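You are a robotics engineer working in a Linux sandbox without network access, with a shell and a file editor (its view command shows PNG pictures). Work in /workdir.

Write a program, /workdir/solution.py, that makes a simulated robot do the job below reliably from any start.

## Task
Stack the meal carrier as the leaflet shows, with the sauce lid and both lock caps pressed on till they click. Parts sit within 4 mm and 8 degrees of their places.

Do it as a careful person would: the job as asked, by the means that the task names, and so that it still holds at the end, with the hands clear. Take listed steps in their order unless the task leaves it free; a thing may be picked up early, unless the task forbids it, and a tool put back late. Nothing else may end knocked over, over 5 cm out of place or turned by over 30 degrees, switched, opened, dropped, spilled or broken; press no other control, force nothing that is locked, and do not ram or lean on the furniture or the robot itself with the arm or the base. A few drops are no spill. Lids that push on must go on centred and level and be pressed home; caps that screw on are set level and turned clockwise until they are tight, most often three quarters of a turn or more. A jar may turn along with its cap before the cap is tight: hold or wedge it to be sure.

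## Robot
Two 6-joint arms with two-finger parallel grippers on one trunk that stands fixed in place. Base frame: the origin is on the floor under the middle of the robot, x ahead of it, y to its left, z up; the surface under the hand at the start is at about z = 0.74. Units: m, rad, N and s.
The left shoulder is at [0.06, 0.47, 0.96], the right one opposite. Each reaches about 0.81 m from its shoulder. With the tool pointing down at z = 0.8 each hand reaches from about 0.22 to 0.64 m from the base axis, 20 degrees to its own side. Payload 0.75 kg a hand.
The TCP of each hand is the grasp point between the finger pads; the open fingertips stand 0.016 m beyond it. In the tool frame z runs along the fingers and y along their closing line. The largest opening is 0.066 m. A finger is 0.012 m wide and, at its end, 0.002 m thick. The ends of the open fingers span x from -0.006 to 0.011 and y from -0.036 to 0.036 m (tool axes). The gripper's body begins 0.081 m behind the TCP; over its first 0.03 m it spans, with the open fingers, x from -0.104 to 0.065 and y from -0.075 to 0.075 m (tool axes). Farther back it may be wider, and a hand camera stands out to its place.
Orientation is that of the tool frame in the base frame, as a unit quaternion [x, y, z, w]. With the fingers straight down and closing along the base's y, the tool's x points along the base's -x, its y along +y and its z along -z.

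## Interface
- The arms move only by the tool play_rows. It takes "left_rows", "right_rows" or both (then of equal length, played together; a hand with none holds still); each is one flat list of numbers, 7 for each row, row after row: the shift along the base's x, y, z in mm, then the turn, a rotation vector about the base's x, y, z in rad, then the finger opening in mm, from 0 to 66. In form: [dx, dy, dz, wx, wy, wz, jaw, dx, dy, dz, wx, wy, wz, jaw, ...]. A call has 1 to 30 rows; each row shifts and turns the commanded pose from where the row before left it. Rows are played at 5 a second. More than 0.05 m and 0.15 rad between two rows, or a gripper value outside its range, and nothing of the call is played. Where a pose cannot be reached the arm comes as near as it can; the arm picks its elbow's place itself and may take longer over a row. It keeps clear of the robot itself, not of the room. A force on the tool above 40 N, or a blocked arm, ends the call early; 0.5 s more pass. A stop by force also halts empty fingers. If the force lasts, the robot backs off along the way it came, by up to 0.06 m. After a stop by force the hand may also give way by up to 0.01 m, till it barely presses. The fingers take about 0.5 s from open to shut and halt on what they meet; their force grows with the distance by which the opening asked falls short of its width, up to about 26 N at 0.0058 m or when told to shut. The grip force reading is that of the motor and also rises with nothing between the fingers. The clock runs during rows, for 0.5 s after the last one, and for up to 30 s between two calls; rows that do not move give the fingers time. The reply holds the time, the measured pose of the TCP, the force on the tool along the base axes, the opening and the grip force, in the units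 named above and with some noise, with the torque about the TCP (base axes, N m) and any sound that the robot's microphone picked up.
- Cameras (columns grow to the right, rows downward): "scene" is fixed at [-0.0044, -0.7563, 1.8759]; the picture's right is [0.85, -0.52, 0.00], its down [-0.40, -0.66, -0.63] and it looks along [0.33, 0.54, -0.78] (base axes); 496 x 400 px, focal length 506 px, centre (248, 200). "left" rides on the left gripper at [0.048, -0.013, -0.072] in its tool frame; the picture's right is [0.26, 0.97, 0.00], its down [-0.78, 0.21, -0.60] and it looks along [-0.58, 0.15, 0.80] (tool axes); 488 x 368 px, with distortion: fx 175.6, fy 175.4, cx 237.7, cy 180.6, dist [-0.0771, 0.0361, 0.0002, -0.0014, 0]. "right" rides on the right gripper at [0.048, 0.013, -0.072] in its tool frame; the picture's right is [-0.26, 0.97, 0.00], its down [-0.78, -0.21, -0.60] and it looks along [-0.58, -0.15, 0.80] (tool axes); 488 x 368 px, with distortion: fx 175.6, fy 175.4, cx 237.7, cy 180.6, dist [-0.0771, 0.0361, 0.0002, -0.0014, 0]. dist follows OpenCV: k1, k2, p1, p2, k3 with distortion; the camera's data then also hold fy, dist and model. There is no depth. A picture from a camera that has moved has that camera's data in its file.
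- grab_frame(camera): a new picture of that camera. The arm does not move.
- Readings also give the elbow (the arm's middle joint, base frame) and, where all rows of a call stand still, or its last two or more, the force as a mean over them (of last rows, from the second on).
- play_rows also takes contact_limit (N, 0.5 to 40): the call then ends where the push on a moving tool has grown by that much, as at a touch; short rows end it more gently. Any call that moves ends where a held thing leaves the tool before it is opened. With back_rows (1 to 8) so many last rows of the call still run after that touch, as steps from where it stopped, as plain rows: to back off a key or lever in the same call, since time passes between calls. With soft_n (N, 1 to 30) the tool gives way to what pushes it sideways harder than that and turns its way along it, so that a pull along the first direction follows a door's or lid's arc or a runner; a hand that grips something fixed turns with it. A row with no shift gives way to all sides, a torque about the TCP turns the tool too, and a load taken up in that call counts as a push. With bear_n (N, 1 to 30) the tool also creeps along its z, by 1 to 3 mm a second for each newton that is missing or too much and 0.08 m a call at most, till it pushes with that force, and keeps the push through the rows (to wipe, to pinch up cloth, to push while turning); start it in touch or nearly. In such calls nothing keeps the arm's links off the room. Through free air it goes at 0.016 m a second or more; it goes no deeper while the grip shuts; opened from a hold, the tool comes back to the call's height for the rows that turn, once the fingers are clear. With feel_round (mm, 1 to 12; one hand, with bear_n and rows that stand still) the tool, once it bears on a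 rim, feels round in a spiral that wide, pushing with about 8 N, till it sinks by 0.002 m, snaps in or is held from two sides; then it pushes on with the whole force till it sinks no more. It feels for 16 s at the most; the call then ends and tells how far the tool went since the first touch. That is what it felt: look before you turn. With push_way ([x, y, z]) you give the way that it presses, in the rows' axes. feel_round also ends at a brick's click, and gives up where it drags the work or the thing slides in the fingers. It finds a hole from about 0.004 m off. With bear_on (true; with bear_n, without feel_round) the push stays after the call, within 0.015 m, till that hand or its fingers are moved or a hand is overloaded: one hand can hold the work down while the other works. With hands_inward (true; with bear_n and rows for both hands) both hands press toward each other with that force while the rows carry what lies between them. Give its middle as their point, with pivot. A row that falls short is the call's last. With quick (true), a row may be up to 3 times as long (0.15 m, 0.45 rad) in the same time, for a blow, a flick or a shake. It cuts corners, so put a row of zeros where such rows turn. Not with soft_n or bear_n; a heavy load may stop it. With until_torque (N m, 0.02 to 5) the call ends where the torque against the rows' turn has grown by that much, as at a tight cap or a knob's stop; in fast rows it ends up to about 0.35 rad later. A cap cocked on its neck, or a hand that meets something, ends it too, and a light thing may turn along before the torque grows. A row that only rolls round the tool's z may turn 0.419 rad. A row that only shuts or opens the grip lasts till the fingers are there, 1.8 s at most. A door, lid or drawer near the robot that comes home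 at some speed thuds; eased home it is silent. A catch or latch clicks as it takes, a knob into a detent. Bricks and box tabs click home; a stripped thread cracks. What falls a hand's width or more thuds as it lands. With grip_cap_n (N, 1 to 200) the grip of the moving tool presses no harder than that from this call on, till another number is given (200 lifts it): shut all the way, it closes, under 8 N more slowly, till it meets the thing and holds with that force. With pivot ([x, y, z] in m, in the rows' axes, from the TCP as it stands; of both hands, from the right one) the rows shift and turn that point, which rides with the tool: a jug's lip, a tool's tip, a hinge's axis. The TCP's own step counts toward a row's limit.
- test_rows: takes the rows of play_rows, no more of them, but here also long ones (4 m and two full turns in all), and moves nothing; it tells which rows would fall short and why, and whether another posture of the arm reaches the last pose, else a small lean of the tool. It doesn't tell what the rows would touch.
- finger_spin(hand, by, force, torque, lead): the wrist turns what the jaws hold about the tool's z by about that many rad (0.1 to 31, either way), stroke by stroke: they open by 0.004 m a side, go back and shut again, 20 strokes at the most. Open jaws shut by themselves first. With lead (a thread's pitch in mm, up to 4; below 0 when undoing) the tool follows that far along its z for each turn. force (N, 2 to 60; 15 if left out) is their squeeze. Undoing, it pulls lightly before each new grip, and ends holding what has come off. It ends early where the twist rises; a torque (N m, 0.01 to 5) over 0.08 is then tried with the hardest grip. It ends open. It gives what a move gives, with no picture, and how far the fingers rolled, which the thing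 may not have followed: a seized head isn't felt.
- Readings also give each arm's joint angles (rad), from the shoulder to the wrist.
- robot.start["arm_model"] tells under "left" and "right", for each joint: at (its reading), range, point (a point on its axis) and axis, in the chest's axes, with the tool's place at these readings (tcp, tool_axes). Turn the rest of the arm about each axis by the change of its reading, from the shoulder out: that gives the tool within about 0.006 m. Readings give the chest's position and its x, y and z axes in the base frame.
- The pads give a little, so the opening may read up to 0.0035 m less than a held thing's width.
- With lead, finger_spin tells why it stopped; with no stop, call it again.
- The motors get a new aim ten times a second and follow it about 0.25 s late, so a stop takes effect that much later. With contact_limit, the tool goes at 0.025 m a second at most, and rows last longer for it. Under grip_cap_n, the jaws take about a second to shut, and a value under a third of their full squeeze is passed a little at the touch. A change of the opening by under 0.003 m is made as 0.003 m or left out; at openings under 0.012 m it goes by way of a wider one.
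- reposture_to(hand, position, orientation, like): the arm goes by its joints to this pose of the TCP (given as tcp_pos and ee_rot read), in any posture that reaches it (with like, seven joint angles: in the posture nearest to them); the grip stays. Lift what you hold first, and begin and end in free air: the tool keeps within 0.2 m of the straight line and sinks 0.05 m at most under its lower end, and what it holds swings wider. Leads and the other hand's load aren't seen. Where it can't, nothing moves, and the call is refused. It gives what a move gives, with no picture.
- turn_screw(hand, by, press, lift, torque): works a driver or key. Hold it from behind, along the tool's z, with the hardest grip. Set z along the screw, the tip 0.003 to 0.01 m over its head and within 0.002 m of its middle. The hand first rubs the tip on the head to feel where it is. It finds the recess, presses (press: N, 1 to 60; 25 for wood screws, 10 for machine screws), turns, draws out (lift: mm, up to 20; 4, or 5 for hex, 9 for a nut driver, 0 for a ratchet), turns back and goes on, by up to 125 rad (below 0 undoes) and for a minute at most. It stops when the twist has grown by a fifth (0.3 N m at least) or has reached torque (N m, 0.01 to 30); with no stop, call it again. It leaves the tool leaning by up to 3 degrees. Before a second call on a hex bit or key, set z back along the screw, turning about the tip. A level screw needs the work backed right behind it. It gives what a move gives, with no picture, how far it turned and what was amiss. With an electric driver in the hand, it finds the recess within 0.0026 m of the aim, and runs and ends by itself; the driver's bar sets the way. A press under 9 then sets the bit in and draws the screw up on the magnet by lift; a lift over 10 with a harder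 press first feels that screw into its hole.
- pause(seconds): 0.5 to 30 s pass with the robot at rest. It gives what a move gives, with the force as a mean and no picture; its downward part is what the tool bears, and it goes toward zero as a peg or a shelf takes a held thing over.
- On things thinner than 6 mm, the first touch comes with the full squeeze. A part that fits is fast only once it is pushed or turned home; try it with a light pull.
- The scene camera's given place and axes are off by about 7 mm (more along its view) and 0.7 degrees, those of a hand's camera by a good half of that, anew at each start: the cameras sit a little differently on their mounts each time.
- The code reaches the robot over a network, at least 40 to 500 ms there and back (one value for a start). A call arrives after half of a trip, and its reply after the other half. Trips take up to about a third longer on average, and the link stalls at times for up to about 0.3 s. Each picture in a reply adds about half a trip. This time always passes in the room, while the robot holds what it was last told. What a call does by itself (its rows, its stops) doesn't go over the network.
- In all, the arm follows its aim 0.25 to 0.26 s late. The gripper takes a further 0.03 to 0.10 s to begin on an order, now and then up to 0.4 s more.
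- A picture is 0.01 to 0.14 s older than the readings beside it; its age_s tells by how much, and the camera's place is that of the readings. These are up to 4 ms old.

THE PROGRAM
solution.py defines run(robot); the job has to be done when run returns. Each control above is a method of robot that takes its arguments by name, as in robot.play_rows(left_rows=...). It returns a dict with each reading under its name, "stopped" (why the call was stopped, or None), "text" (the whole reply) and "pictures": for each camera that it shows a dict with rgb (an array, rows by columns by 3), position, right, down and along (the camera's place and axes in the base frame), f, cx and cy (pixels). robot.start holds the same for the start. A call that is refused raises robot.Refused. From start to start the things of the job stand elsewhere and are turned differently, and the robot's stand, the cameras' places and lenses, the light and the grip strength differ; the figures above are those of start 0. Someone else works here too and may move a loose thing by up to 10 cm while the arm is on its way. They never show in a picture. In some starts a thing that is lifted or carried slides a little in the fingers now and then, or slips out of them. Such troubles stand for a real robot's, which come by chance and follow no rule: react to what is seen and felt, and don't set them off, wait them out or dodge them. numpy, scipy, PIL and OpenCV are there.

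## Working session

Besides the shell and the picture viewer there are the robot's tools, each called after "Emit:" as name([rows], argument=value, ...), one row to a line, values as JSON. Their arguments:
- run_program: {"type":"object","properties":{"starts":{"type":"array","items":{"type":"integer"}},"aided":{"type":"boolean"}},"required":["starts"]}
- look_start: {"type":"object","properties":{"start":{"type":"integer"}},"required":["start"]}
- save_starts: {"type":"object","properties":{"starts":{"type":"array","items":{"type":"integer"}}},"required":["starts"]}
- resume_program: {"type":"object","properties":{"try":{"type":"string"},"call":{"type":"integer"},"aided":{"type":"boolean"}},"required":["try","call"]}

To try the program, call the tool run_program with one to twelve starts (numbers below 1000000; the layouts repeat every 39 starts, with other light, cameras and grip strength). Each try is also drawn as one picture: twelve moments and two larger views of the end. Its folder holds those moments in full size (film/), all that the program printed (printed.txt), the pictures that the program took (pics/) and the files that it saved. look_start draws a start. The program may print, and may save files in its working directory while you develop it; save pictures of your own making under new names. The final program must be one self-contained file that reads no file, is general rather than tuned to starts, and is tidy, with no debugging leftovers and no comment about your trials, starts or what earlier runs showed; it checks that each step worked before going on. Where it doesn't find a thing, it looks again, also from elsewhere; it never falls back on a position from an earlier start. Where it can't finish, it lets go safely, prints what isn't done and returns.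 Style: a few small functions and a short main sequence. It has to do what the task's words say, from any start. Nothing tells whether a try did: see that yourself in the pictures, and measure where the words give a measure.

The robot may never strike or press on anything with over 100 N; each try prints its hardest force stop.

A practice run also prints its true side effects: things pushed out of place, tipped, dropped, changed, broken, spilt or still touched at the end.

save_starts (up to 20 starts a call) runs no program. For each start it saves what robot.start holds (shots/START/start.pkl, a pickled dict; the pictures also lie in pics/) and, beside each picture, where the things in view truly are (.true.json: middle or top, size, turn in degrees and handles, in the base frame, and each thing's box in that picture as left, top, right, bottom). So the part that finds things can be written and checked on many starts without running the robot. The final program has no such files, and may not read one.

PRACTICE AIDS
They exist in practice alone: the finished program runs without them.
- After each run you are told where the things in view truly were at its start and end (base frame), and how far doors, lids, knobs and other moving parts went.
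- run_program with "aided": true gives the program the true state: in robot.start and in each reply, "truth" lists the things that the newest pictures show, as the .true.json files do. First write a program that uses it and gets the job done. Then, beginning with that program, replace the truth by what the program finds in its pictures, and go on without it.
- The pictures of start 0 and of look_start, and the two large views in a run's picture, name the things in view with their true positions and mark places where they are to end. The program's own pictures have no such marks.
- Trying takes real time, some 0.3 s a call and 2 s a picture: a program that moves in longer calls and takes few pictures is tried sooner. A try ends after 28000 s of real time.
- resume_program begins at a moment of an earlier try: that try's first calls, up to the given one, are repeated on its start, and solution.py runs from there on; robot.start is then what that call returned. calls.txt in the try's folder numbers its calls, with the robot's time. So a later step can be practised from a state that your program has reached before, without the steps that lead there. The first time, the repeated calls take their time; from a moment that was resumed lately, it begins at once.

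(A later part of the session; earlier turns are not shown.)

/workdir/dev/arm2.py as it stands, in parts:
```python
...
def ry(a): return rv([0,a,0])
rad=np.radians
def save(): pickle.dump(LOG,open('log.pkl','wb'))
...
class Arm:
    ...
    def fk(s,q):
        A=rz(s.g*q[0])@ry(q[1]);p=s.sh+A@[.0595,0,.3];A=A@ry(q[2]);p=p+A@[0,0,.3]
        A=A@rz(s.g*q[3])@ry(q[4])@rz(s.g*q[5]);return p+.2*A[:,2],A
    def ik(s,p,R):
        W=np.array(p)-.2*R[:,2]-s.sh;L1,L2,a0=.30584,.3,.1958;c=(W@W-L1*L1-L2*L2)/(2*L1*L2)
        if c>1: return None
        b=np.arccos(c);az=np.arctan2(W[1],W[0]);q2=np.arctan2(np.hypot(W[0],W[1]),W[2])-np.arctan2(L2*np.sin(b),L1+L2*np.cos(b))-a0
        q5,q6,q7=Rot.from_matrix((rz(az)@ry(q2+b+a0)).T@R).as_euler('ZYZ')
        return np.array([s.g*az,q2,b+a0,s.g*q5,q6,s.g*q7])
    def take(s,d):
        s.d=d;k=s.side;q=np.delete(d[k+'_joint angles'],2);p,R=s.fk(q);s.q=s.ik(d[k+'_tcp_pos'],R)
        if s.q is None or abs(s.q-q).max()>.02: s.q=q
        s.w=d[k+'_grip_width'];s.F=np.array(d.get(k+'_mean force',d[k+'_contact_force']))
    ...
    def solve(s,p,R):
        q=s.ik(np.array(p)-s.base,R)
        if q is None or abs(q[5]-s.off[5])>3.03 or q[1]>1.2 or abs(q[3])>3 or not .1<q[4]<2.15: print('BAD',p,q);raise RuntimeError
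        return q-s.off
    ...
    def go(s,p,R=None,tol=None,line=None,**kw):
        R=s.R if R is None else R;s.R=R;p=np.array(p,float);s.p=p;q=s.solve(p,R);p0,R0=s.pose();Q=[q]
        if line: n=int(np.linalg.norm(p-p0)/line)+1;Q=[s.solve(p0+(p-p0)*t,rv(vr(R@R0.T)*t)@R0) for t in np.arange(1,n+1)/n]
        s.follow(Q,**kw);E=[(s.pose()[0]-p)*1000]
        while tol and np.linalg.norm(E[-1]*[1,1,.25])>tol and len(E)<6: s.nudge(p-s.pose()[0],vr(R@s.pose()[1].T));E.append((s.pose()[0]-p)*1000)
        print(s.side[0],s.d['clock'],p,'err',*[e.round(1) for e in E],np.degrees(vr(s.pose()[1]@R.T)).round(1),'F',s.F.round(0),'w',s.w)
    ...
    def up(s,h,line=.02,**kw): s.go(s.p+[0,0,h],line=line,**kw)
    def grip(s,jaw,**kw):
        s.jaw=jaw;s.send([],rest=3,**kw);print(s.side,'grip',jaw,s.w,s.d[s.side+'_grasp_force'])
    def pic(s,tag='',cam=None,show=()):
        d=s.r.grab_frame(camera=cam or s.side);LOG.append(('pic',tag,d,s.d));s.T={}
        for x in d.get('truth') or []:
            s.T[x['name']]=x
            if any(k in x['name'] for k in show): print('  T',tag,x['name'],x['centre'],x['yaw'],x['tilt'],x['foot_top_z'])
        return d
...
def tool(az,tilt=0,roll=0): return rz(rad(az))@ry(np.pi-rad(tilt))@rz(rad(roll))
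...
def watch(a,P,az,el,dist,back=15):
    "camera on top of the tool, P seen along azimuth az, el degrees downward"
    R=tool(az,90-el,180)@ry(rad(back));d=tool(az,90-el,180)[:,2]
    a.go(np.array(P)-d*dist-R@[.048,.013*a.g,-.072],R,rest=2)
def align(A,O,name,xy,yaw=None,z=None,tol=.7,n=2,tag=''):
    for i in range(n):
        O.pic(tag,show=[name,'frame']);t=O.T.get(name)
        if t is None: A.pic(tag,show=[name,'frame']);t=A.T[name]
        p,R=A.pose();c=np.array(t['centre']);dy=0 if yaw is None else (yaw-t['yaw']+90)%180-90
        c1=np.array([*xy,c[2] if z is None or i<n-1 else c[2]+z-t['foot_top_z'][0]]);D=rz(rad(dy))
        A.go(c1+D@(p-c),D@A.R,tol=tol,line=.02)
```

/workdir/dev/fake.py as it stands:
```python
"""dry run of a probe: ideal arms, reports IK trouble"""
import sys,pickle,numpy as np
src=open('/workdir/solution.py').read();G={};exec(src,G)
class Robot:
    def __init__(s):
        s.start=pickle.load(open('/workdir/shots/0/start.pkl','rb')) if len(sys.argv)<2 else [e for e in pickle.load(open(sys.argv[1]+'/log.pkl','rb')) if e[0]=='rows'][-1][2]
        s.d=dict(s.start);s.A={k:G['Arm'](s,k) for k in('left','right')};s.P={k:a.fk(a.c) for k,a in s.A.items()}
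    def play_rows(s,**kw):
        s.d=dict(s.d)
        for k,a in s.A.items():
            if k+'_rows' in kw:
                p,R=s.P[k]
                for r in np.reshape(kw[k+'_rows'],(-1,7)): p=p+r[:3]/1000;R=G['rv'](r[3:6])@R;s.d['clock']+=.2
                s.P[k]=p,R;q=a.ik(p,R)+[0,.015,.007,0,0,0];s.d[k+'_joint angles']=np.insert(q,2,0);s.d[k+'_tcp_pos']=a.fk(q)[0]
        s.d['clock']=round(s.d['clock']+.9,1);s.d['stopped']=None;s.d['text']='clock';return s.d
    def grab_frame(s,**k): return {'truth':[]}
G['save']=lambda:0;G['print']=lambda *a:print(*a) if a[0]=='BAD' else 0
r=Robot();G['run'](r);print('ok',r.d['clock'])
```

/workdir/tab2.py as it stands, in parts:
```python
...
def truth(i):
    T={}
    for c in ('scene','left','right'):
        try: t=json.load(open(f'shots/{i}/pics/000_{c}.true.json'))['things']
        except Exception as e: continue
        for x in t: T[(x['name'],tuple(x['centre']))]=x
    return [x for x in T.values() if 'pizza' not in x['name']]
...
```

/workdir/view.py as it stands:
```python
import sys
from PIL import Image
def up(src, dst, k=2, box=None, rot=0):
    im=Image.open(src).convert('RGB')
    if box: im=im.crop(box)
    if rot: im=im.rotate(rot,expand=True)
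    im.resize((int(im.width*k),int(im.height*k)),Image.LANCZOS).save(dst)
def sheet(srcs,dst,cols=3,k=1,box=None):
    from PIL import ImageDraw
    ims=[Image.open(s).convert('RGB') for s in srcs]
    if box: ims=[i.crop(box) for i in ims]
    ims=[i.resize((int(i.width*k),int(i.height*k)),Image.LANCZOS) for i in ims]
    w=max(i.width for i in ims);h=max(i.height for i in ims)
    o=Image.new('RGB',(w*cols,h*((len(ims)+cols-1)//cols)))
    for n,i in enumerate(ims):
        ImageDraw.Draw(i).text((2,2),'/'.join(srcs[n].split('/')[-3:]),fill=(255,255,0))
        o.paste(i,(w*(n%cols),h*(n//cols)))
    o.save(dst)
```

Emit:
resume_program(try="010_start0", call=92, aided=true)

```text
start 0: the program ran to its end; ended at 258 s after 71 calls; force stops 0; side effects: none; picture: runs/011_start0/film.png
truly, at the start (base frame, m): carrier frame middle [0.535, 0.021, 0.839], turned 15.0 degrees; blue carrier pot middle [0.328, 0.234, 0.767], turned -77.0 degrees; yellow carrier pot middle [0.535, 0.222, 0.767], turned -124.0 degrees; red carrier pot middle [0.518, 0.421, 0.767], turned 176.0 degrees; carrier lid middle [0.312, -0.123, 0.748], turned -87.0 degrees; carrier lid middle [0.579, -0.147, 0.748], turned 0.0 degrees; carrier lid middle [0.325, -0.267, 0.748], turned 4.0 degrees; pot divider middle [0.604, -0.316, 0.766], turned -60.0 degrees; sauce tub middle [0.318, -0.412, 0.754], turned 57.0 degrees; carrier handle middle [0.364, 0.036, 0.762], turned -65.0 degrees; sauce lid middle [0.539, -0.292, 0.754], turned 122.0 degrees; lock cap middle [0.481, -0.113, 0.75], turned -116.0 degrees; lock cap middle [0.396, -0.422, 0.75], turned 42.0 degrees; meal carrier leaflet middle [0.764, 0.06, 0.873], turned -87.0 degrees
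truly, at the end (base frame, m): carrier frame middle [0.361, 0.001, 0.839], turned -1.0 degrees; blue carrier pot middle [0.36, 0.001, 0.772], turned -1.0 degrees; yellow carrier pot middle [0.535, 0.222, 0.767], turned -124.0 degrees; red carrier pot middle [0.518, 0.421, 0.767], turned 176.0 degrees; carrier lid middle [0.312, -0.123, 0.748], turned -87.0 degrees; carrier lid middle [0.579, -0.147, 0.748], turned 0.0 degrees; carrier lid middle [0.325, -0.267, 0.748], turned 4.0 degrees; pot divider middle [0.604, -0.316, 0.766], turned -60.0 degrees; sauce tub middle [0.318, -0.412, 0.754], turned 57.0 degrees; carrier handle middle [0.328, 0.42, 0.762], turned 0.0 degrees; sauce lid middle [0.539, -0.292, 0.754], turned 122.0 degrees; lock cap middle [0.396, -0.422, 0.75], turned 42.0 degrees; drying board middle [0.56, -0.341, 0.751], turned -60.0 degrees; meal carrier leaflet middle [0.764, 0.06, 0.873], turned -87.0 degrees
arrier frame [0.36, 0.001, 0.839] 0.0 0 [0.74, 0.938]
  T in blue carrier pot [0.36, -0.004, 0.924] -5.0 3 [0.892, 0.957]
l 218.7 [0.3779 0.0517 0.9725] err [-1.3 -0.5  5.1] [-0.3  0.1 -0.1] F [-4.  4. -3.] w 0.0018
l 226.4 [0.3709 0.0467 0.9725] err [ 0.8  1.2 -0.3] [-0.5  0.4 -1. ] [ 0.1 -1.1 -2.3] [-1.1  1.4 -2.9] [ 0.2  0.4 -2.7] [-0.1 -0.7 -2.6] [-0.2 -0.  -0.2] F [-2.  2. -2.] w 0.0018
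  T off carrier frame [0.36, 0.001, 0.839] 0.0 0 [0.74, 0.938]
  T off blue carrier pot [0.351, -0.008, 0.944] -5.0 1 [0.915, 0.974]
l 229.6 [0.3709 0.0467 0.9425] err [ 1.1 -1.1  0.1] [-0.6 -0.1  0.6] F [ 3. -4.  1.] w 0.0018
  T in carrier frame [0.36, 0.001, 0.839] 0.0 0 [0.74, 0.938]
  T in blue carrier pot [0.351, -0.008, 0.919] -5.0 7 [0.882, 0.956]
l 232.0 [0.3709 0.0467 0.9725] err [2.3 1.9 2. ] [ 0.4 -0.1  0.2] F [-2.  5. -4.] w 0.0018
  T  carrier frame [0.36, 0.001, 0.839] 0.0 0 [0.74, 0.938]
  T  blue carrier pot [0.352, -0.004, 0.949] -5.0 7 [0.91, 0.988]
l 240.7 [0.3766 0.0553 0.9745] err [-1.5 -0.4 -4.9] [ 0.5  0.8 -2.5] [-0.9 -0.6 -1.1] [-0.1 -1.2 -0.6] [-0.2  1.8 -0.6] [ 0.4 -1.1  1.5] [-0.7 -0.5  0. ] F [ 1. -1. -2.] w 0.0018
l 243.8 [0.3766 0.0553 0.9445] err [ 0.5 -0.7  4.6] [-0.8 -0.3  0.2] F [ 0. -0.  0.] w 0.0018
  T in carrier frame [0.361, 0.002, 0.839] -2.0 0 [0.74, 0.938]
  T in blue carrier pot [0.361, 0.0, 0.924] -1.0 6 [0.888, 0.961]
l 249.1 [0.3766 0.0553 0.8095] err [-1.3  0.1  4.4] [-0.1  0.1 -0.4] F [-1.  0. -1.] w 0.0018
  T low carrier frame [0.361, 0.001, 0.839] -1.0 0 [0.74, 0.938]
  T low blue carrier pot [0.359, 0.001, 0.789] -1.0 6 [0.751, 0.827]
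   !! stopped in row 5 (left hand): the force on the tool changed by as much as was asked; the commanded pose now lies on the row's line, as far along as the tool got ["stopped in row 5 (left hand): the force on the tool changed by as much as was asked; the commanded pose now lies on the row's line, as far along as the tool got"]
l 251.7 [0.3766 0.0553 0.7945] err [-0.5 -0.3  7.3] [ 0.   0.2 -0.5] F [-1. -0.  0.] w 0.0018
  T low carrier frame [0.361, 0.001, 0.839] -1.0 0 [0.74, 0.938]
  T low blue carrier pot [0.36, 0.001, 0.778] -2.0 5 [0.742, 0.814]
left grip 20 0.0198 0.0
l 255.8 [0.3766 0.0553 0.8545] err [-0.1  1.4 -3.8] [0.7 0.4 0.7] F [-1. -1. -2.] w 0.0198
l 257.7 [0.3566 0.1553 0.9545] err [-1.2 -0.3  3.1] [-0.1  0.1  0.3] F [ 4. -3.  0.] w 0.0198
  T end carrier frame [0.361, 0.001, 0.839] -1.0 0 [0.74, 0.938]
  T end blue carrier pot [0.36, 0.001, 0.772] -1.0 0 [0.745, 0.8]
```

```bash
cd /workdir && head -34 runs/011_start0/printed.txt | cut -c1-230 | sed 's/carrier //'; python -c "
from view import *
import glob
f=sorted(glob.glob('runs/011_start0/pics/*.png'));print(len(f))
sheet([f[i] for i in (3,4,5,7,9,11)],'v/a.png',2,2.4,(50,0,438,200))"
```

```text
r 162.9 [ 0.345  -0.1198  0.9573] err [ 1.5  1.4 -2.2] [0.1 0.3 0.2] F [ 3.  1. -2.] w 0.066
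  T  frame [0.359, 0.0, 0.839] -1.0 0 [0.74, 0.938]
  T  blue pot [0.384, 0.0, 0.984] 29.0 2 [0.954, 1.015]
l 169.2 [0.377  0.0469 1.0122] err [-1.2 -2.2 -4.4] [ 0.7 -0.8 -4.5] [ 1.7  0.9 -0.9] [-0.   0.2 -0.6] [0.  0.  0.1] F [ 2. -3. -3.] w 0.0022
  T  frame [0.359, 0.0, 0.839] -1.0 0 [0.74, 0.938]
  T  blue pot [0.358, -0.007, 0.986] -2.0 1 [0.957, 1.014]
l 177.7 [0.3779 0.0467 0.9725] err [-1.5  0.2 -4. ] [-1.2 -0.9 -2.9] [ 0.9  0.  -2.5] [-1.3  0.3 -2.1] [ 1.1 -1.5 -1.6] [ 0.6  0.6 -1.8] [-0.1 -0.3 -0. ] F [ 3. -5. -2.] w 0.0022
  T above frame [0.359, 0.0, 0.839] -1.0 0 [0.74, 0.938]
  T above blue pot [0.359, -0.006, 0.945] -3.0 1 [0.916, 0.974]
l 185.9 [0.3779 0.0467 0.9725] err [-1.2  1.1  1.8] [ 1.3 -0.4  3.6] [ 0.2 -1.2  3.5] [-0.4  1.4  3.5] [-0.3 -1.6  3.4] [-0.4  0.6  4.6] [ 0.  0. -0.] F [-2.  3. -2.] w 0.0022
  T off frame [0.359, 0.0, 0.839] -1.0 0 [0.74, 0.938]
  T off blue pot [0.358, -0.006, 0.951] -3.0 1 [0.923, 0.979]
l 189.9 [0.3779 0.0467 0.9425] err [2.4 1.  3.7] [-0.1 -0.4 -0.5] F [1. 0. 1.] w 0.002
  T in frame [0.359, 0.0, 0.839] -1.0 0 [0.74, 0.938]
  T in blue pot [0.361, -0.006, 0.921] -5.0 5 [0.885, 0.957]
l 192.4 [0.3779 0.0467 0.9725] err [ 0.2  0.5 -1.9] [-0.1 -0.  -0.3] F [-3.  4. -4.] w 0.002
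l 200.0 [0.3809 0.0467 0.9725] err [-1.1 -0.8  2.7] [ 0.2 -0.2  3.4] [-1.5 -0.1  3.1] [1.  0.5 4.2] [-1.9  0.9  4. ] [ 1.4 -1.8  3.8] [ 0.  -0.1 -0.1] F [-1. -1. -2.] w 0.002
  T off frame [0.359, 0.0, 0.839] -1.0 0 [0.74, 0.938]
  T off blue pot [0.364, -0.009, 0.95] -4.0 5 [0.915, 0.986]
l 203.5 [0.3809 0.0467 0.9425] err [ 3.1 -3.1 -1. ] [-0.6 -0.6  0.3] F [ 4. -6. -1.] w 0.002
  T in frame [0.359, 0.0, 0.839] -1.0 0 [0.74, 0.938]
  T in blue pot [0.363, -0.01, 0.917] -5.0 7 [0.878, 0.956]
l 206.0 [0.3809 0.0467 0.9725] err [ 0.4 -0.5 -1. ] [-0.1  0.2 -0.3] F [ 0. -1. -3.] w 0.002
l 212.5 [0.3779 0.0517 0.9725] err [ 1.1 -0.4 -4.4] [-0.7  1.7 -3.5] [-0.1  0.5 -2.8] [ 1.2 -0.  -1.3] [ 0.1 -0.5 -0.9] [-0.   0.3  0. ] F [ 3. -2. -2.] w 0.002
  T off frame [0.36, 0.001, 0.839] 0.0 0 [0.74, 0.938]
  T off blue pot [0.356, -0.002, 0.947] -5.0 8 [0.905, 0.988]
l 216.2 [0.3779 0.0517 0.9425] err [ 1.5 -1.9  5.5] [-0.9 -0.9  0. ] F [ 2. -3.  5.] w 0.002
  T in frame [0.36, 0.001, 0.839] 0.0 0 [0.74, 0.938]
  T in blue pot [0.36, -0.004, 0.924] -5.0 3 [0.892, 0.957]
l 218.7 [0.3779 0.0517 0.9725] err [-1.3 -0.5  5.1] [-0.3  0.1 -0.1] F [-4.  4. -3.] w 0.0018
l 226.4 [0.3709 0.0467 0.9725] err [ 0.8  1.2 -0.3] [-0.5  0.4 -1. ] [ 0.1 -1.1 -2.3] [-1.1  1.4 -2.9] [ 0.2  0.4 -2.7] [-0.1 -0.7 -2.6] [-0.2 -0.  -0.2] F [-2.  2. -2.] w 0.0018
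  T off frame [0.36, 0.001, 0.839] 0.0 0 [0.74, 0.938]
  T off blue pot [0.351, -0.008, 0.944] -5.0 1 [0.915, 0.974]
l 229.6 [0.3709 0.0467 0.9425] err [ 1.1 -1.1  0.1] [-0.6 -0.1  0.6] F [ 3. -4.  1.] w 0.0018
18
```

View /workdir/v/a.png

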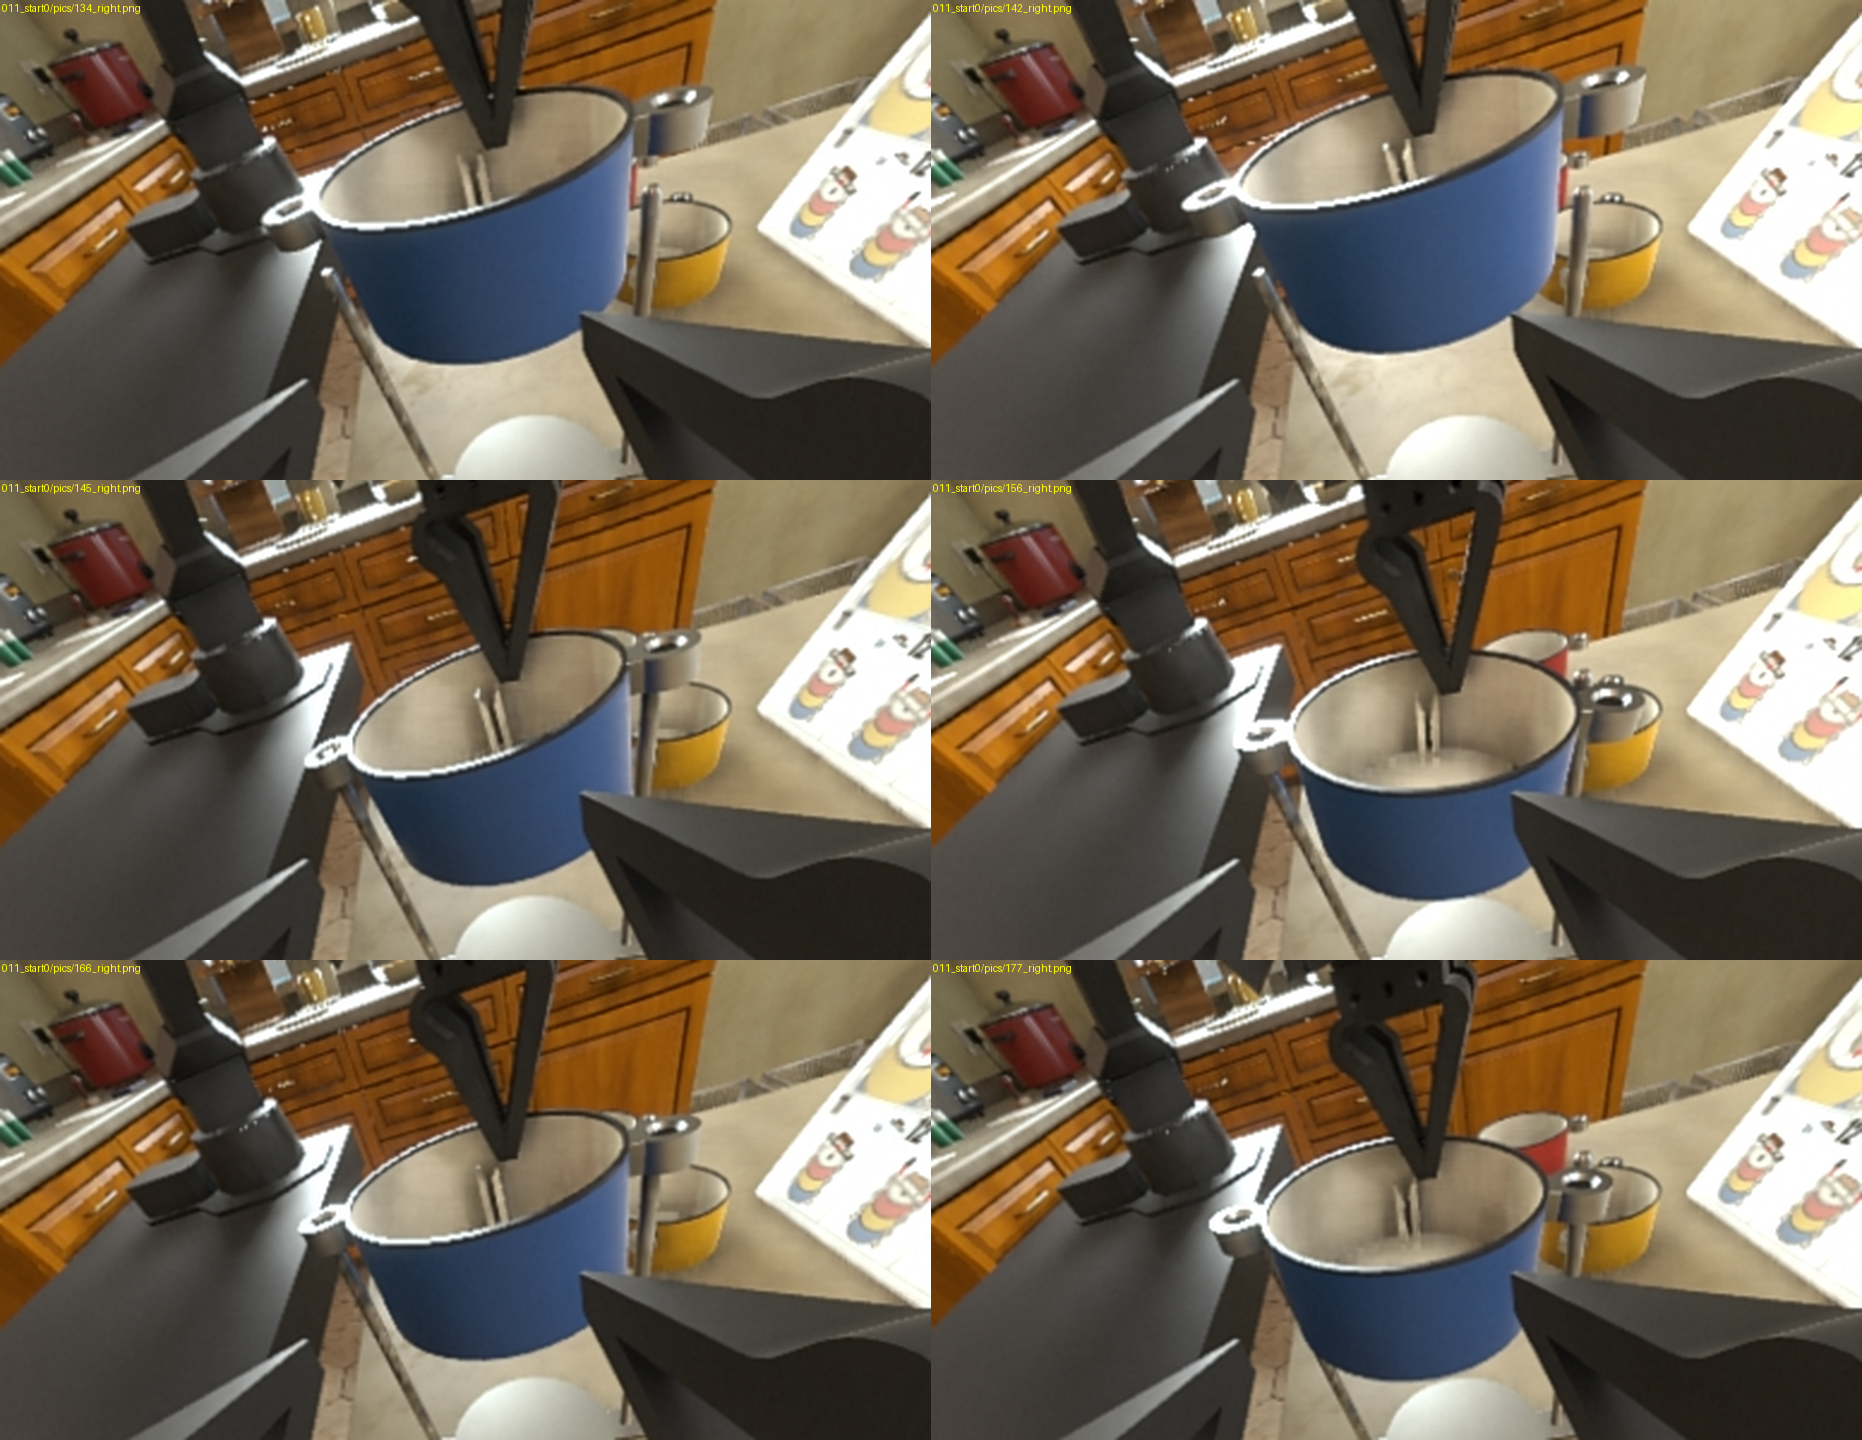

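```bash
cd /workdir && cat dev/e3.py; python - <<'E'
import pickle,numpy as np
np.set_printoptions(precision=1,suppress=True,linewidth=220)
L=pickle.load(open('runs/011_start0/log.pkl','rb'))
pc=None;n=0
for e in L:
    if e[0]=='rows' and e[1]=='left':
        _,_,d,c,q0,q,odd=e
        if pc is not None and abs(c-pc).max()<.04 and n<32: n+=1;print('%5.1f'%d['clock'],'dc',' '.join('%6.1f'%x for x in (c-pc)*1e3),'| dq',' '.join('%6.1f'%x for x in (q-q0)*1e3),'| c-q',' '.join('%6.1f'%x for x in (c-q)*1e3))
        pc=c
E
```

```text
def run(robot):
    L=Arm(robot,'left');R=Arm(robot,'right');out=[]
    jump(L,[.3,.4,1.05],tool('left',[.3,.4,1.05],0,0))
    for a,p in ((R,[.32,-.05,.9]),(R,[.3,-.3,.85]),(L,[.32,.1,.95])):
        if a is L: jump(R,[.3,-.4,1.05],tool('right',[.3,-.4,1.05],0,0))
        jump(a,p,tool(a.side,p,0,60));q0=ik(a.side,a.cp,a.cR);S=[]
        for k in [0,0,1,2,3,4,5,6,7,8,8,7,6,5,4,3,2,1,0,-1,-2,-3,-4,-4,-3,-2,-1,0,1,2,3,4,-4,4,-4]:
            q=q0+k*.005*np.array([1,-1,0,1,1,1,1]);P,Q=fk(a.side,q)
            d=a.rows([[*((P-a.cp)*1000),*vr(Q@a.cR.T),66]]);a.cp,a.cR=P,Q
            S.append((k,q,a.q,a.p,a.R,a.F,d['clock']))
            if len(S) in(2,11,35):
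                d=robot.pause(seconds=3);a.take(d);S.append((k,q,a.q,a.p,a.R,a.F,d['clock']))
        out.append((a.side,S))
    pickle.dump(out,open('o.pkl','wb'))
166.6 dc   -2.9  -28.4    0.0    1.0    3.2   -4.4 | dq   -6.7    1.3   -1.8    6.0    1.5  -10.6 | c-q   -3.2  -48.0   -7.4    0.8    5.7   -5.0
167.9 dc    5.0   -5.0    0.0  -10.5    2.5   10.0 | dq   -0.0  -10.2    6.2   -9.0   -3.0    4.9 | c-q    1.9  -42.8  -13.6   -0.7   11.2    0.1
169.2 dc    1.1    0.0    0.0   10.8   -1.1   -8.9 | dq    1.5   -3.0    4.6    5.0   -1.6    0.4 | c-q    1.5  -39.7  -18.2    5.1   11.7   -9.3
172.6 dc   -1.1   -5.4    0.0    0.0   -5.9   -3.9 | dq   -0.7   -0.6   -2.6    4.1   -2.9   -9.5 | c-q   -4.9  -51.7    0.9    0.8    0.6   -9.4
173.8 dc   -0.7    0.0    0.0   -7.9    0.0    9.8 | dq   -0.6   -4.5    6.6   -9.0   -9.0    3.3 | c-q   -5.0  -47.1   -5.7    2.0    9.7   -2.8
175.1 dc    0.0    0.0    0.0   10.8    2.6    0.0 | dq   -0.5    0.1   -1.4    9.0    9.3    0.6 | c-q   -4.5  -47.2   -4.4    3.8    3.0   -3.4
176.4 dc    0.0    0.0    0.0  -10.5  -10.7   -8.2 | dq   -0.1   -1.2    0.6   -4.0  -15.4   -1.2 | c-q   -4.4  -46.1   -5.0   -2.7    7.7  -10.4
177.7 dc    0.0    0.0    0.0    0.0   13.5    0.0 | dq   -0.4   -2.3    4.4   -3.0    5.9   -0.5 | c-q   -4.0  -43.8   -9.4    0.4   15.3   -9.9
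179.5 dc    0.0   23.5  -20.2    7.9   11.8    8.2 | dq    0.2    0.3  -12.6    5.0   19.3    1.3 | c-q   -4.2  -20.6  -16.9    3.2    7.8   -3.0
180.8 dc    0.0    0.0    0.0   -9.3  -13.6    0.0 | dq    0.7    0.1   -6.1   -7.0   -8.1    6.6 | c-q   -4.9  -20.8  -10.8    0.9    2.3   -9.6
182.1 dc    0.0    0.0    0.0   11.0   13.7   -8.3 | dq   -0.1   -0.3    0.7    7.0   -0.4   -7.1 | c-q   -4.8  -20.5  -11.5    4.8   16.4  -10.9
183.4 dc    0.0    0.0    0.0   -9.4    3.0    0.0 | dq   -0.3    1.0   -1.6   -5.0   13.7   -0.2 | c-q   -4.5  -21.4   -9.9    0.4    5.8  -10.7
184.7 dc    0.0    0.0    0.0    9.7  -11.4    0.0 | dq    0.2    1.5   -2.3    8.0  -10.2    0.2 | c-q   -4.7  -23.0   -7.6    2.1    4.6  -10.9
185.9 dc    0.0    0.0    0.0  -11.2   12.3    0.0 | dq   -0.4    0.1   -4.2   -5.0   13.1   -0.3 | c-q   -4.3  -23.1   -3.4   -4.1    3.9  -10.6
193.7 dc   -7.9   12.2  -25.6    0.0   14.3   -0.7 | dq   -2.5    7.0  -27.8    4.0   15.8    3.6 | c-q   -5.2  -11.2  -23.7   -0.2   14.5   -0.8
194.9 dc   -0.6    0.0    0.0   -8.2    0.0   -9.0 | dq    0.8    6.6  -14.2   -9.0   11.6    1.0 | c-q   -6.6  -17.7   -9.5    0.6    2.9  -10.8
196.2 dc   -1.1    0.0    0.0   10.9   12.0   -1.6 | dq   -1.3    4.6   -7.0   10.0   12.4    0.6 | c-q   -6.4  -22.4   -2.5    1.5    2.5  -13.1
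197.5 dc    0.0    0.0    0.0  -11.3   -8.0   -2.0 | dq    0.1    1.0   -5.6  -12.0   -0.4    0.1 | c-q   -6.5  -23.3    3.1    2.3   -5.2  -15.1
198.7 dc    0.0    0.0    0.0   12.2   10.6   -2.1 | dq   -0.3    1.5   -2.0   11.0   12.5   -5.2 | c-q   -6.2  -24.9    5.1    3.4   -7.0  -12.0
200.0 dc    0.0    0.0    0.0  -10.6  -13.0    9.1 | dq    0.3    6.5  -11.0   -6.0  -10.5    1.2 | c-q   -6.4  -31.4   16.1   -1.2   -9.5   -4.1
208.6 dc    0.0   -4.4    0.0    9.1   12.7    2.8 | dq    0.2   -1.8    0.2    0.0   13.6    5.2 | c-q   -4.8  -56.1    7.4    6.4   -4.9    1.5
209.9 dc    0.0   -4.4    0.0    1.0  -13.6    0.0 | dq   -1.0   -2.4    1.7    3.9   -8.3    5.0 | c-q   -3.8  -58.1    5.7    3.5  -10.2   -3.4
211.2 dc    3.0    0.0    0.0   -9.3   -2.2   -8.3 | dq    0.6   -2.8   -0.1   -5.0   -6.1   -5.5 | c-q   -1.4  -55.3    5.7   -0.9   -6.2   -6.2
212.5 dc    0.0    0.0    0.0    9.7   10.2    0.0 | dq   -0.4    0.6   -2.5    7.0    3.9   -0.3 | c-q   -1.0  -55.9    8.2    1.8    0.1   -5.8
219.9 dc   16.5    0.6   25.0  -10.5  -16.1   24.2 | dq   15.4    0.0   18.0  -11.0  -15.0   23.4 | c-q   -1.8  -21.9    7.2    1.4   -5.8   -4.1
221.3 dc    0.0    0.0    0.0   12.1   -3.3  -11.5 | dq    0.2   -0.9    3.8    7.0   -2.9   -2.9 | c-q   -2.0  -20.9    3.4    6.5   -6.1  -12.8
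222.5 dc    0.0    0.0    0.0    0.0   -3.4   -1.8 | dq   -0.8   -0.1    4.4    4.0  -12.3   -4.8 | c-q   -1.2  -20.8   -1.1    2.5    2.9   -9.9
223.8 dc    0.0    0.0    0.0   -8.1    9.2    9.0 | dq    0.6    3.1   -3.5   -4.0   17.4    0.5 | c-q   -1.8  -23.9    2.4   -1.6   -5.3   -1.4
225.1 dc    0.0    0.0    0.0    0.0  -12.1    0.7 | dq    0.2   -0.7    0.6   -3.0   -8.9    7.1 | c-q   -1.9  -23.2    1.8    1.4   -8.5   -7.8
226.4 dc    0.0    0.0    0.0    7.8   -0.8  -11.5 | dq   -0.2   -0.6    0.7    5.0   -4.1   -9.2 | c-q   -1.8  -22.6    1.1    4.2   -5.1  -10.1
235.6 dc    0.0   -7.4    0.0  -11.1   -7.6    2.9 | dq   -0.5   -5.5    1.8  -10.0   -3.3    5.5 | c-q   -3.7  -51.2   -0.1    1.7   -2.1   -5.3
236.9 dc    0.0    0.0    0.0   10.8   -1.7    0.0 | dq    0.2    0.6   -5.7    9.0    4.2   -0.6 | c-q   -3.8  -51.8    5.6    3.5   -8.0   -4.7
```

```bash
cd /workdir && python - <<'E'
s=open('dev/arm2.py').read()
s=s.replace("""p,R=s.fk(q);s.q=s.ik(d[k+'_tcp_pos'],R)
        if s.q is None or abs(s.q-q).max()>.02: s.q=q""","""p,R=s.fk(q)
        J=np.array([s.fk(q+e*1e-5)[0]-p for e in np.eye(6)]).T/1e-5;s.q=q+J.T@np.linalg.solve(J@J.T+np.eye(3)*.01,d[k+'_tcp_pos']-p)""")
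s+='''
def pick(A,p,Q,jaw=66,h=.15):
    A.jaw=jaw;p=np.array(p)+Z*0;A.go(p+Z*h,Q);A.go(p+Z*.03,line=.03,tol=1);A.go(p,line=.015,tol=1.5);A.grip(0);A.up(h,.02)
def where(O,name='carrier frame'):
    O.pic();t=O.T[name];return np.array([*t['centre'][:2],0]),t['yaw']
'''
open('dev/arm2.py','w').write(s)
E
cat > dev/p4.py <<'E'
def run(robot):
  try:
    L=Arm(robot,'left');R=Arm(robot,'right')
    F,yaw=where(R);N='pot divider'
    R.go([.33,-.25,1.02],tool(60,20,90))
    watch(L,F+Z*.80,-90,55,.19,12);L.pic('blue',show=['frame','blue'])
    Q=tool(-60,0,0)@ry(rad(22));Q=tool(120,22,180);print(Q[:,2])
    p=np.array([.604,-.316,.770])-Q[:,2]*.016
    pick(R,p,Q,30);R.pic('own',show=[N]);Q=tool(yaw+90,22,180)
    R.go(F+Z*.93-Q[:,2]*.016+[0,-.08,0],Q);R.go(F+Z*(.805+.021)-Q[:,2]*.016,line=.03,tol=1)
    align(R,L,N,F[:2],yaw+90,z=.802,n=2);R.pic('own',show=[N]);L.pic('above',show=[N,'blue'])
    for k in range(4): R.up(-.0135,.0045,contact_limit=10);L.pic('in',show=[N,'blue'])
    R.pic('own',show=[N])
    R.grip(20);R.go(R.p-Q[:,2]*.06,line=.02);L.pic('done',show=[N,'blue'])
  finally: save()
E
cat dev/arm2.py dev/p4.py > solution.py; tail -1 runs/011_start0/calls.txt
python - <<'E'
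s=open('/workdir/dev/fake.py').read()
s=s.replace("def grab_frame(s,**k): return {'truth':[]}","""def grab_frame(s,**k):
        T=[dict(x) for x in truth(0)]
        for x in T:
            if 'frame' in x['name']: x['centre']=[.36,0,.839];x['yaw']=0
        return {'truth':T}""").replace("import sys,","import sys;sys.path.insert(0,'/workdir')\nfrom tab2 import truth\nimport ").replace("r=Robot()","G['align']=lambda *a,**k:0;r=Robot()")
open('/workdir/dev/fake.py','w').write(s)
E
python dev/fake.py runs/011_start0
```

```text
163 258.1 s grab_frameTraceback (most recent call last):
  File "/workdir/dev/fake.py", line 24, in <module>
    G['align']=lambda *a,**k:0;r=Robot();G['run'](r);print('ok',r.d['clock'])
                                         ~~~~~~~~^^^
  File "<string>", line 109, in run
  File "/workdir/dev/fake.py", line 23, in <lambda>
    G['save']=lambda:0;G['print']=lambda *a:print(*a) if a[0]=='BAD' else 0
                                                         ^^^^^^^^^^^
ValueError: The truth value of an array with more than one element is ambiguous. Use a.any() or a.all()
```

```bash
cd /workdir && sed -i "s/;print(Q\[:,2\])//; s/Q=tool(-60,0,0)@ry(rad(22));//" dev/p4.py && cat dev/arm2.py dev/p4.py > solution.py; python dev/fake.py runs/011_start0
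```

```text
BAD [ 0.607  -0.3212  0.9348] NoneTraceback (most recent call last):
  File "/workdir/dev/fake.py", line 24, in <module>
    G['align']=lambda *a,**k:0;r=Robot();G['run'](r);print('ok',r.d['clock'])
                                         ~~~~~~~~^^^
  File "<string>", line 111, in run
  File "<string>", line 100, in pick
  File "<string>", line 61, in go
  File "<string>", line 34, in solve
RuntimeError
```

```bash
cd /workdir && sed -i "s/tool(120,22,180)/tool(-60,22,0)/; s/tool(yaw+90,22,180)/tool(yaw+90,22,0)/; s/pick(R,p,Q,30);/pick(R,p,Q,30,.1);R.go([.45,-.3,.95],tool(20,22,0));/" dev/p4.py && cat dev/arm2.py dev/p4.py > solution.py; python dev/fake.py runs/011_start0
```

```text
ok 313.0
```

Emit:
resume_program(try="011_start0", call=163, aided=true)

```text
start 0: the program ran to its end; ended at 318 s after 40 calls; force stops 0; side effects: none; picture: runs/012_start0/film.png
truly, at the start (base frame, m): carrier frame middle [0.535, 0.021, 0.839], turned 15.0 degrees; blue carrier pot middle [0.328, 0.234, 0.767], turned -77.0 degrees; yellow carrier pot middle [0.535, 0.222, 0.767], turned -124.0 degrees; red carrier pot middle [0.518, 0.421, 0.767], turned 176.0 degrees; carrier lid middle [0.312, -0.123, 0.748], turned -87.0 degrees; carrier lid middle [0.579, -0.147, 0.748], turned 0.0 degrees; carrier lid middle [0.325, -0.267, 0.748], turned 4.0 degrees; pot divider middle [0.604, -0.316, 0.766], turned -60.0 degrees; sauce tub middle [0.318, -0.412, 0.754], turned 57.0 degrees; carrier handle middle [0.364, 0.036, 0.762], turned -65.0 degrees; sauce lid middle [0.539, -0.292, 0.754], turned 122.0 degrees; lock cap middle [0.481, -0.113, 0.75], turned -116.0 degrees; lock cap middle [0.396, -0.422, 0.75], turned 42.0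 degrees; meal carrier leaflet middle [0.764, 0.06, 0.873], turned -87.0 degrees
truly, at the end (base frame, m): carrier frame middle [0.361, 0.001, 0.839], turned -1.0 degrees; blue carrier pot middle [0.36, 0.001, 0.772], turned -1.0 degrees; yellow carrier pot middle [0.535, 0.222, 0.767], turned -124.0 degrees; red carrier pot middle [0.518, 0.421, 0.767], turned 176.0 degrees; carrier lid middle [0.312, -0.123, 0.748], turned -87.0 degrees; carrier lid middle [0.579, -0.147, 0.748], turned 0.0 degrees; carrier lid middle [0.325, -0.267, 0.748], turned 4.0 degrees; pot divider middle [0.36, 0.002, 0.765], turned 89.0 degrees; sauce tub middle [0.318, -0.412, 0.754], turned 57.0 degrees; carrier handle middle [0.328, 0.42, 0.762], turned 0.0 degrees; sauce lid middle [0.538, -0.293, 0.754], turned 123.0 degrees; lock cap middle [0.481, -0.113, 0.75], turned -116.0 degrees; lock cap middle [0.396, -0.422, 0.75], turned 42.0 degrees; drying board middle [0.559, -0.342, 0.751], turned -59.0 degrees; meal carrier leaflet middle [0.764, 0.06, 0.873], turned -87.0 degrees
truly, parts that move: white pizza box lid flap turns from 90 (shut) to 0 (open) degrees: 0 at the start, 0 to 0 on the way, 0 at the end
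r [-0.4 -1.8 -1.3] [-0.7  0.5 -2.6] [0.3 0.1 0.5] F [ 1. -0.  1.] w 0.03
right grip 0 0.002 25.9
r 278.6 [ 0.601  -0.3108  0.8848] err [-0.8  1.3 -7.6] [-0.3  0.6 -0.2] F [ 0.  1. -2.] w 0.002
r 282.0 [ 0.45 -0.3   0.95] err [-0.6 -2.6  4.2] [-0.2 -0.8  0.2] F [ 4.  0. -1.] w 0.002
  T own pot divider [0.456, -0.299, 0.937] 21.0 1 [0.919, 0.955]
r 285.6 [ 0.3609 -0.085   0.9448] err [-3.1  2.1 -1.1] [0.4 0.  0.8] F [-3. -2. -1.] w 0.002
r 290.3 [ 0.3609 -0.005   0.8408] err [2.2 0.8 0.8] [ 1.2 -0.5  0.2] [-0.6  0.7  0.4] [-0.5  0.7 -0.1] F [-1. -1.  0.] w 0.002
  T  carrier frame [0.361, 0.001, 0.839] -1.0 0 [0.74, 0.938]
  T  pot divider [0.359, 0.004, 0.823] 89.0 2 [0.804, 0.841]
r 298.6 [ 0.3623 -0.0072  0.8412] err [-1.3  0.4 -3.6] [-0.3 -0.1 -3.3] [-0.2  0.1 -3. ] [ 0.2 -0.5 -3.7] [ 1.2 -0.3 -3.8] [-0.1 -0.9 -3.6] [ 0.  -0.3  0.1] F [ 1.  2. -2.] w 0.002
  T  carrier frame [0.361, 0.001, 0.839] -1.0 0 [0.74, 0.938]
  T  pot divider [0.362, 0.0, 0.819] 90.0 1 [0.801, 0.837]
r 301.9 [ 0.3611 -0.0072  0.8386] err [ 0.9 -1.3 -0.7] [-0.1 -0.2 -0.1] [-0.2 -0.1  0. ] F [ 2.  3. -3.] w 0.002
  T own pot divider [0.361, 0.001, 0.82] 89.0 2 [0.801, 0.839]
  T above blue carrier pot [0.36, 0.001, 0.772] -1.0 0 [0.745, 0.8]
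  T above pot divider [0.361, 0.001, 0.82] 89.0 2 [0.802, 0.839]
r 305.4 [ 0.3611 -0.0072  0.8251] err [ 0.  -0.6  0.5] [ 0.2  0.2 -0. ] F [-0.  0.  1.] w 0.002
  T in blue carrier pot [0.36, 0.001, 0.772] -1.0 0 [0.745, 0.8]
  T in pot divider [0.361, 0.0, 0.807] 88.0 1 [0.789, 0.825]
r 307.9 [ 0.3611 -0.0072  0.8116] err [-0.3  0.5  3.4] [0.4 0.  0.1] F [1. 1. 1.] w 0.002
  T in blue carrier pot [0.36, 0.001, 0.772] -1.0 0 [0.745, 0.8]
  T in pot divider [0.361, 0.002, 0.796] 88.0 1 [0.778, 0.814]
r 310.4 [ 0.3611 -0.0072  0.7981] err [-0.9 -0.5 -0.3] [-0.2  0.   0.2] F [-1. -0.  0.] w 0.002
  T in blue carrier pot [0.36, 0.001, 0.772] -1.0 0 [0.745, 0.8]
  T in pot divider [0.36, 0.001, 0.779] 89.0 2 [0.761, 0.798]
r 312.8 [ 0.3611 -0.0072  0.7846] err [-1.1  0.6  0.2] [-0.2 -0.  -0. ] F [-1. -1.  2.] w 0.002
  T in blue carrier pot [0.36, 0.001, 0.772] -1.0 0 [0.745, 0.8]
  T in pot divider [0.36, 0.002, 0.766] 89.0 2 [0.748, 0.785]
  T own pot divider [0.36, 0.002, 0.766] 89.0 2 [0.748, 0.785]
right grip 20 0.02 0.1
r 317.5 [ 0.3607 -0.0296  0.8403] err [-1.5  1.5 -3.3] [-0.3  0.1 -0.1] F [ 3.  4. -1.] w 0.02
  T done blue carrier pot [0.36, 0.001, 0.772] -1.0 0 [0.745, 0.8]
  T done pot divider [0.36, 0.002, 0.765] 89.0 0 [0.748, 0.782]
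```

```bash
cd /workdir && python -c "
from view import *
import glob
f=sorted(glob.glob('runs/012_start0/pics/*.png'));print(f)
sheet([f[i] for i in (2,3,6,7,9,13)],'v/a.png',3,1.3)"
```

```text
['runs/012_start0/pics/200_right.png', 'runs/012_start0/pics/201_right.png', 'runs/012_start0/pics/205_left.png', 'runs/012_start0/pics/214_right.png', 'runs/012_start0/pics/219_left.png', 'runs/012_start0/pics/227_left.png', 'runs/012_start0/pics/230_right.png', 'runs/012_start0/pics/231_left.png', 'runs/012_start0/pics/233_left.png', 'runs/012_start0/pics/236_left.png', 'runs/012_start0/pics/238_left.png', 'runs/012_start0/pics/240_left.png', 'runs/012_start0/pics/241_right.png', 'runs/012_start0/pics/244_left.png']
```

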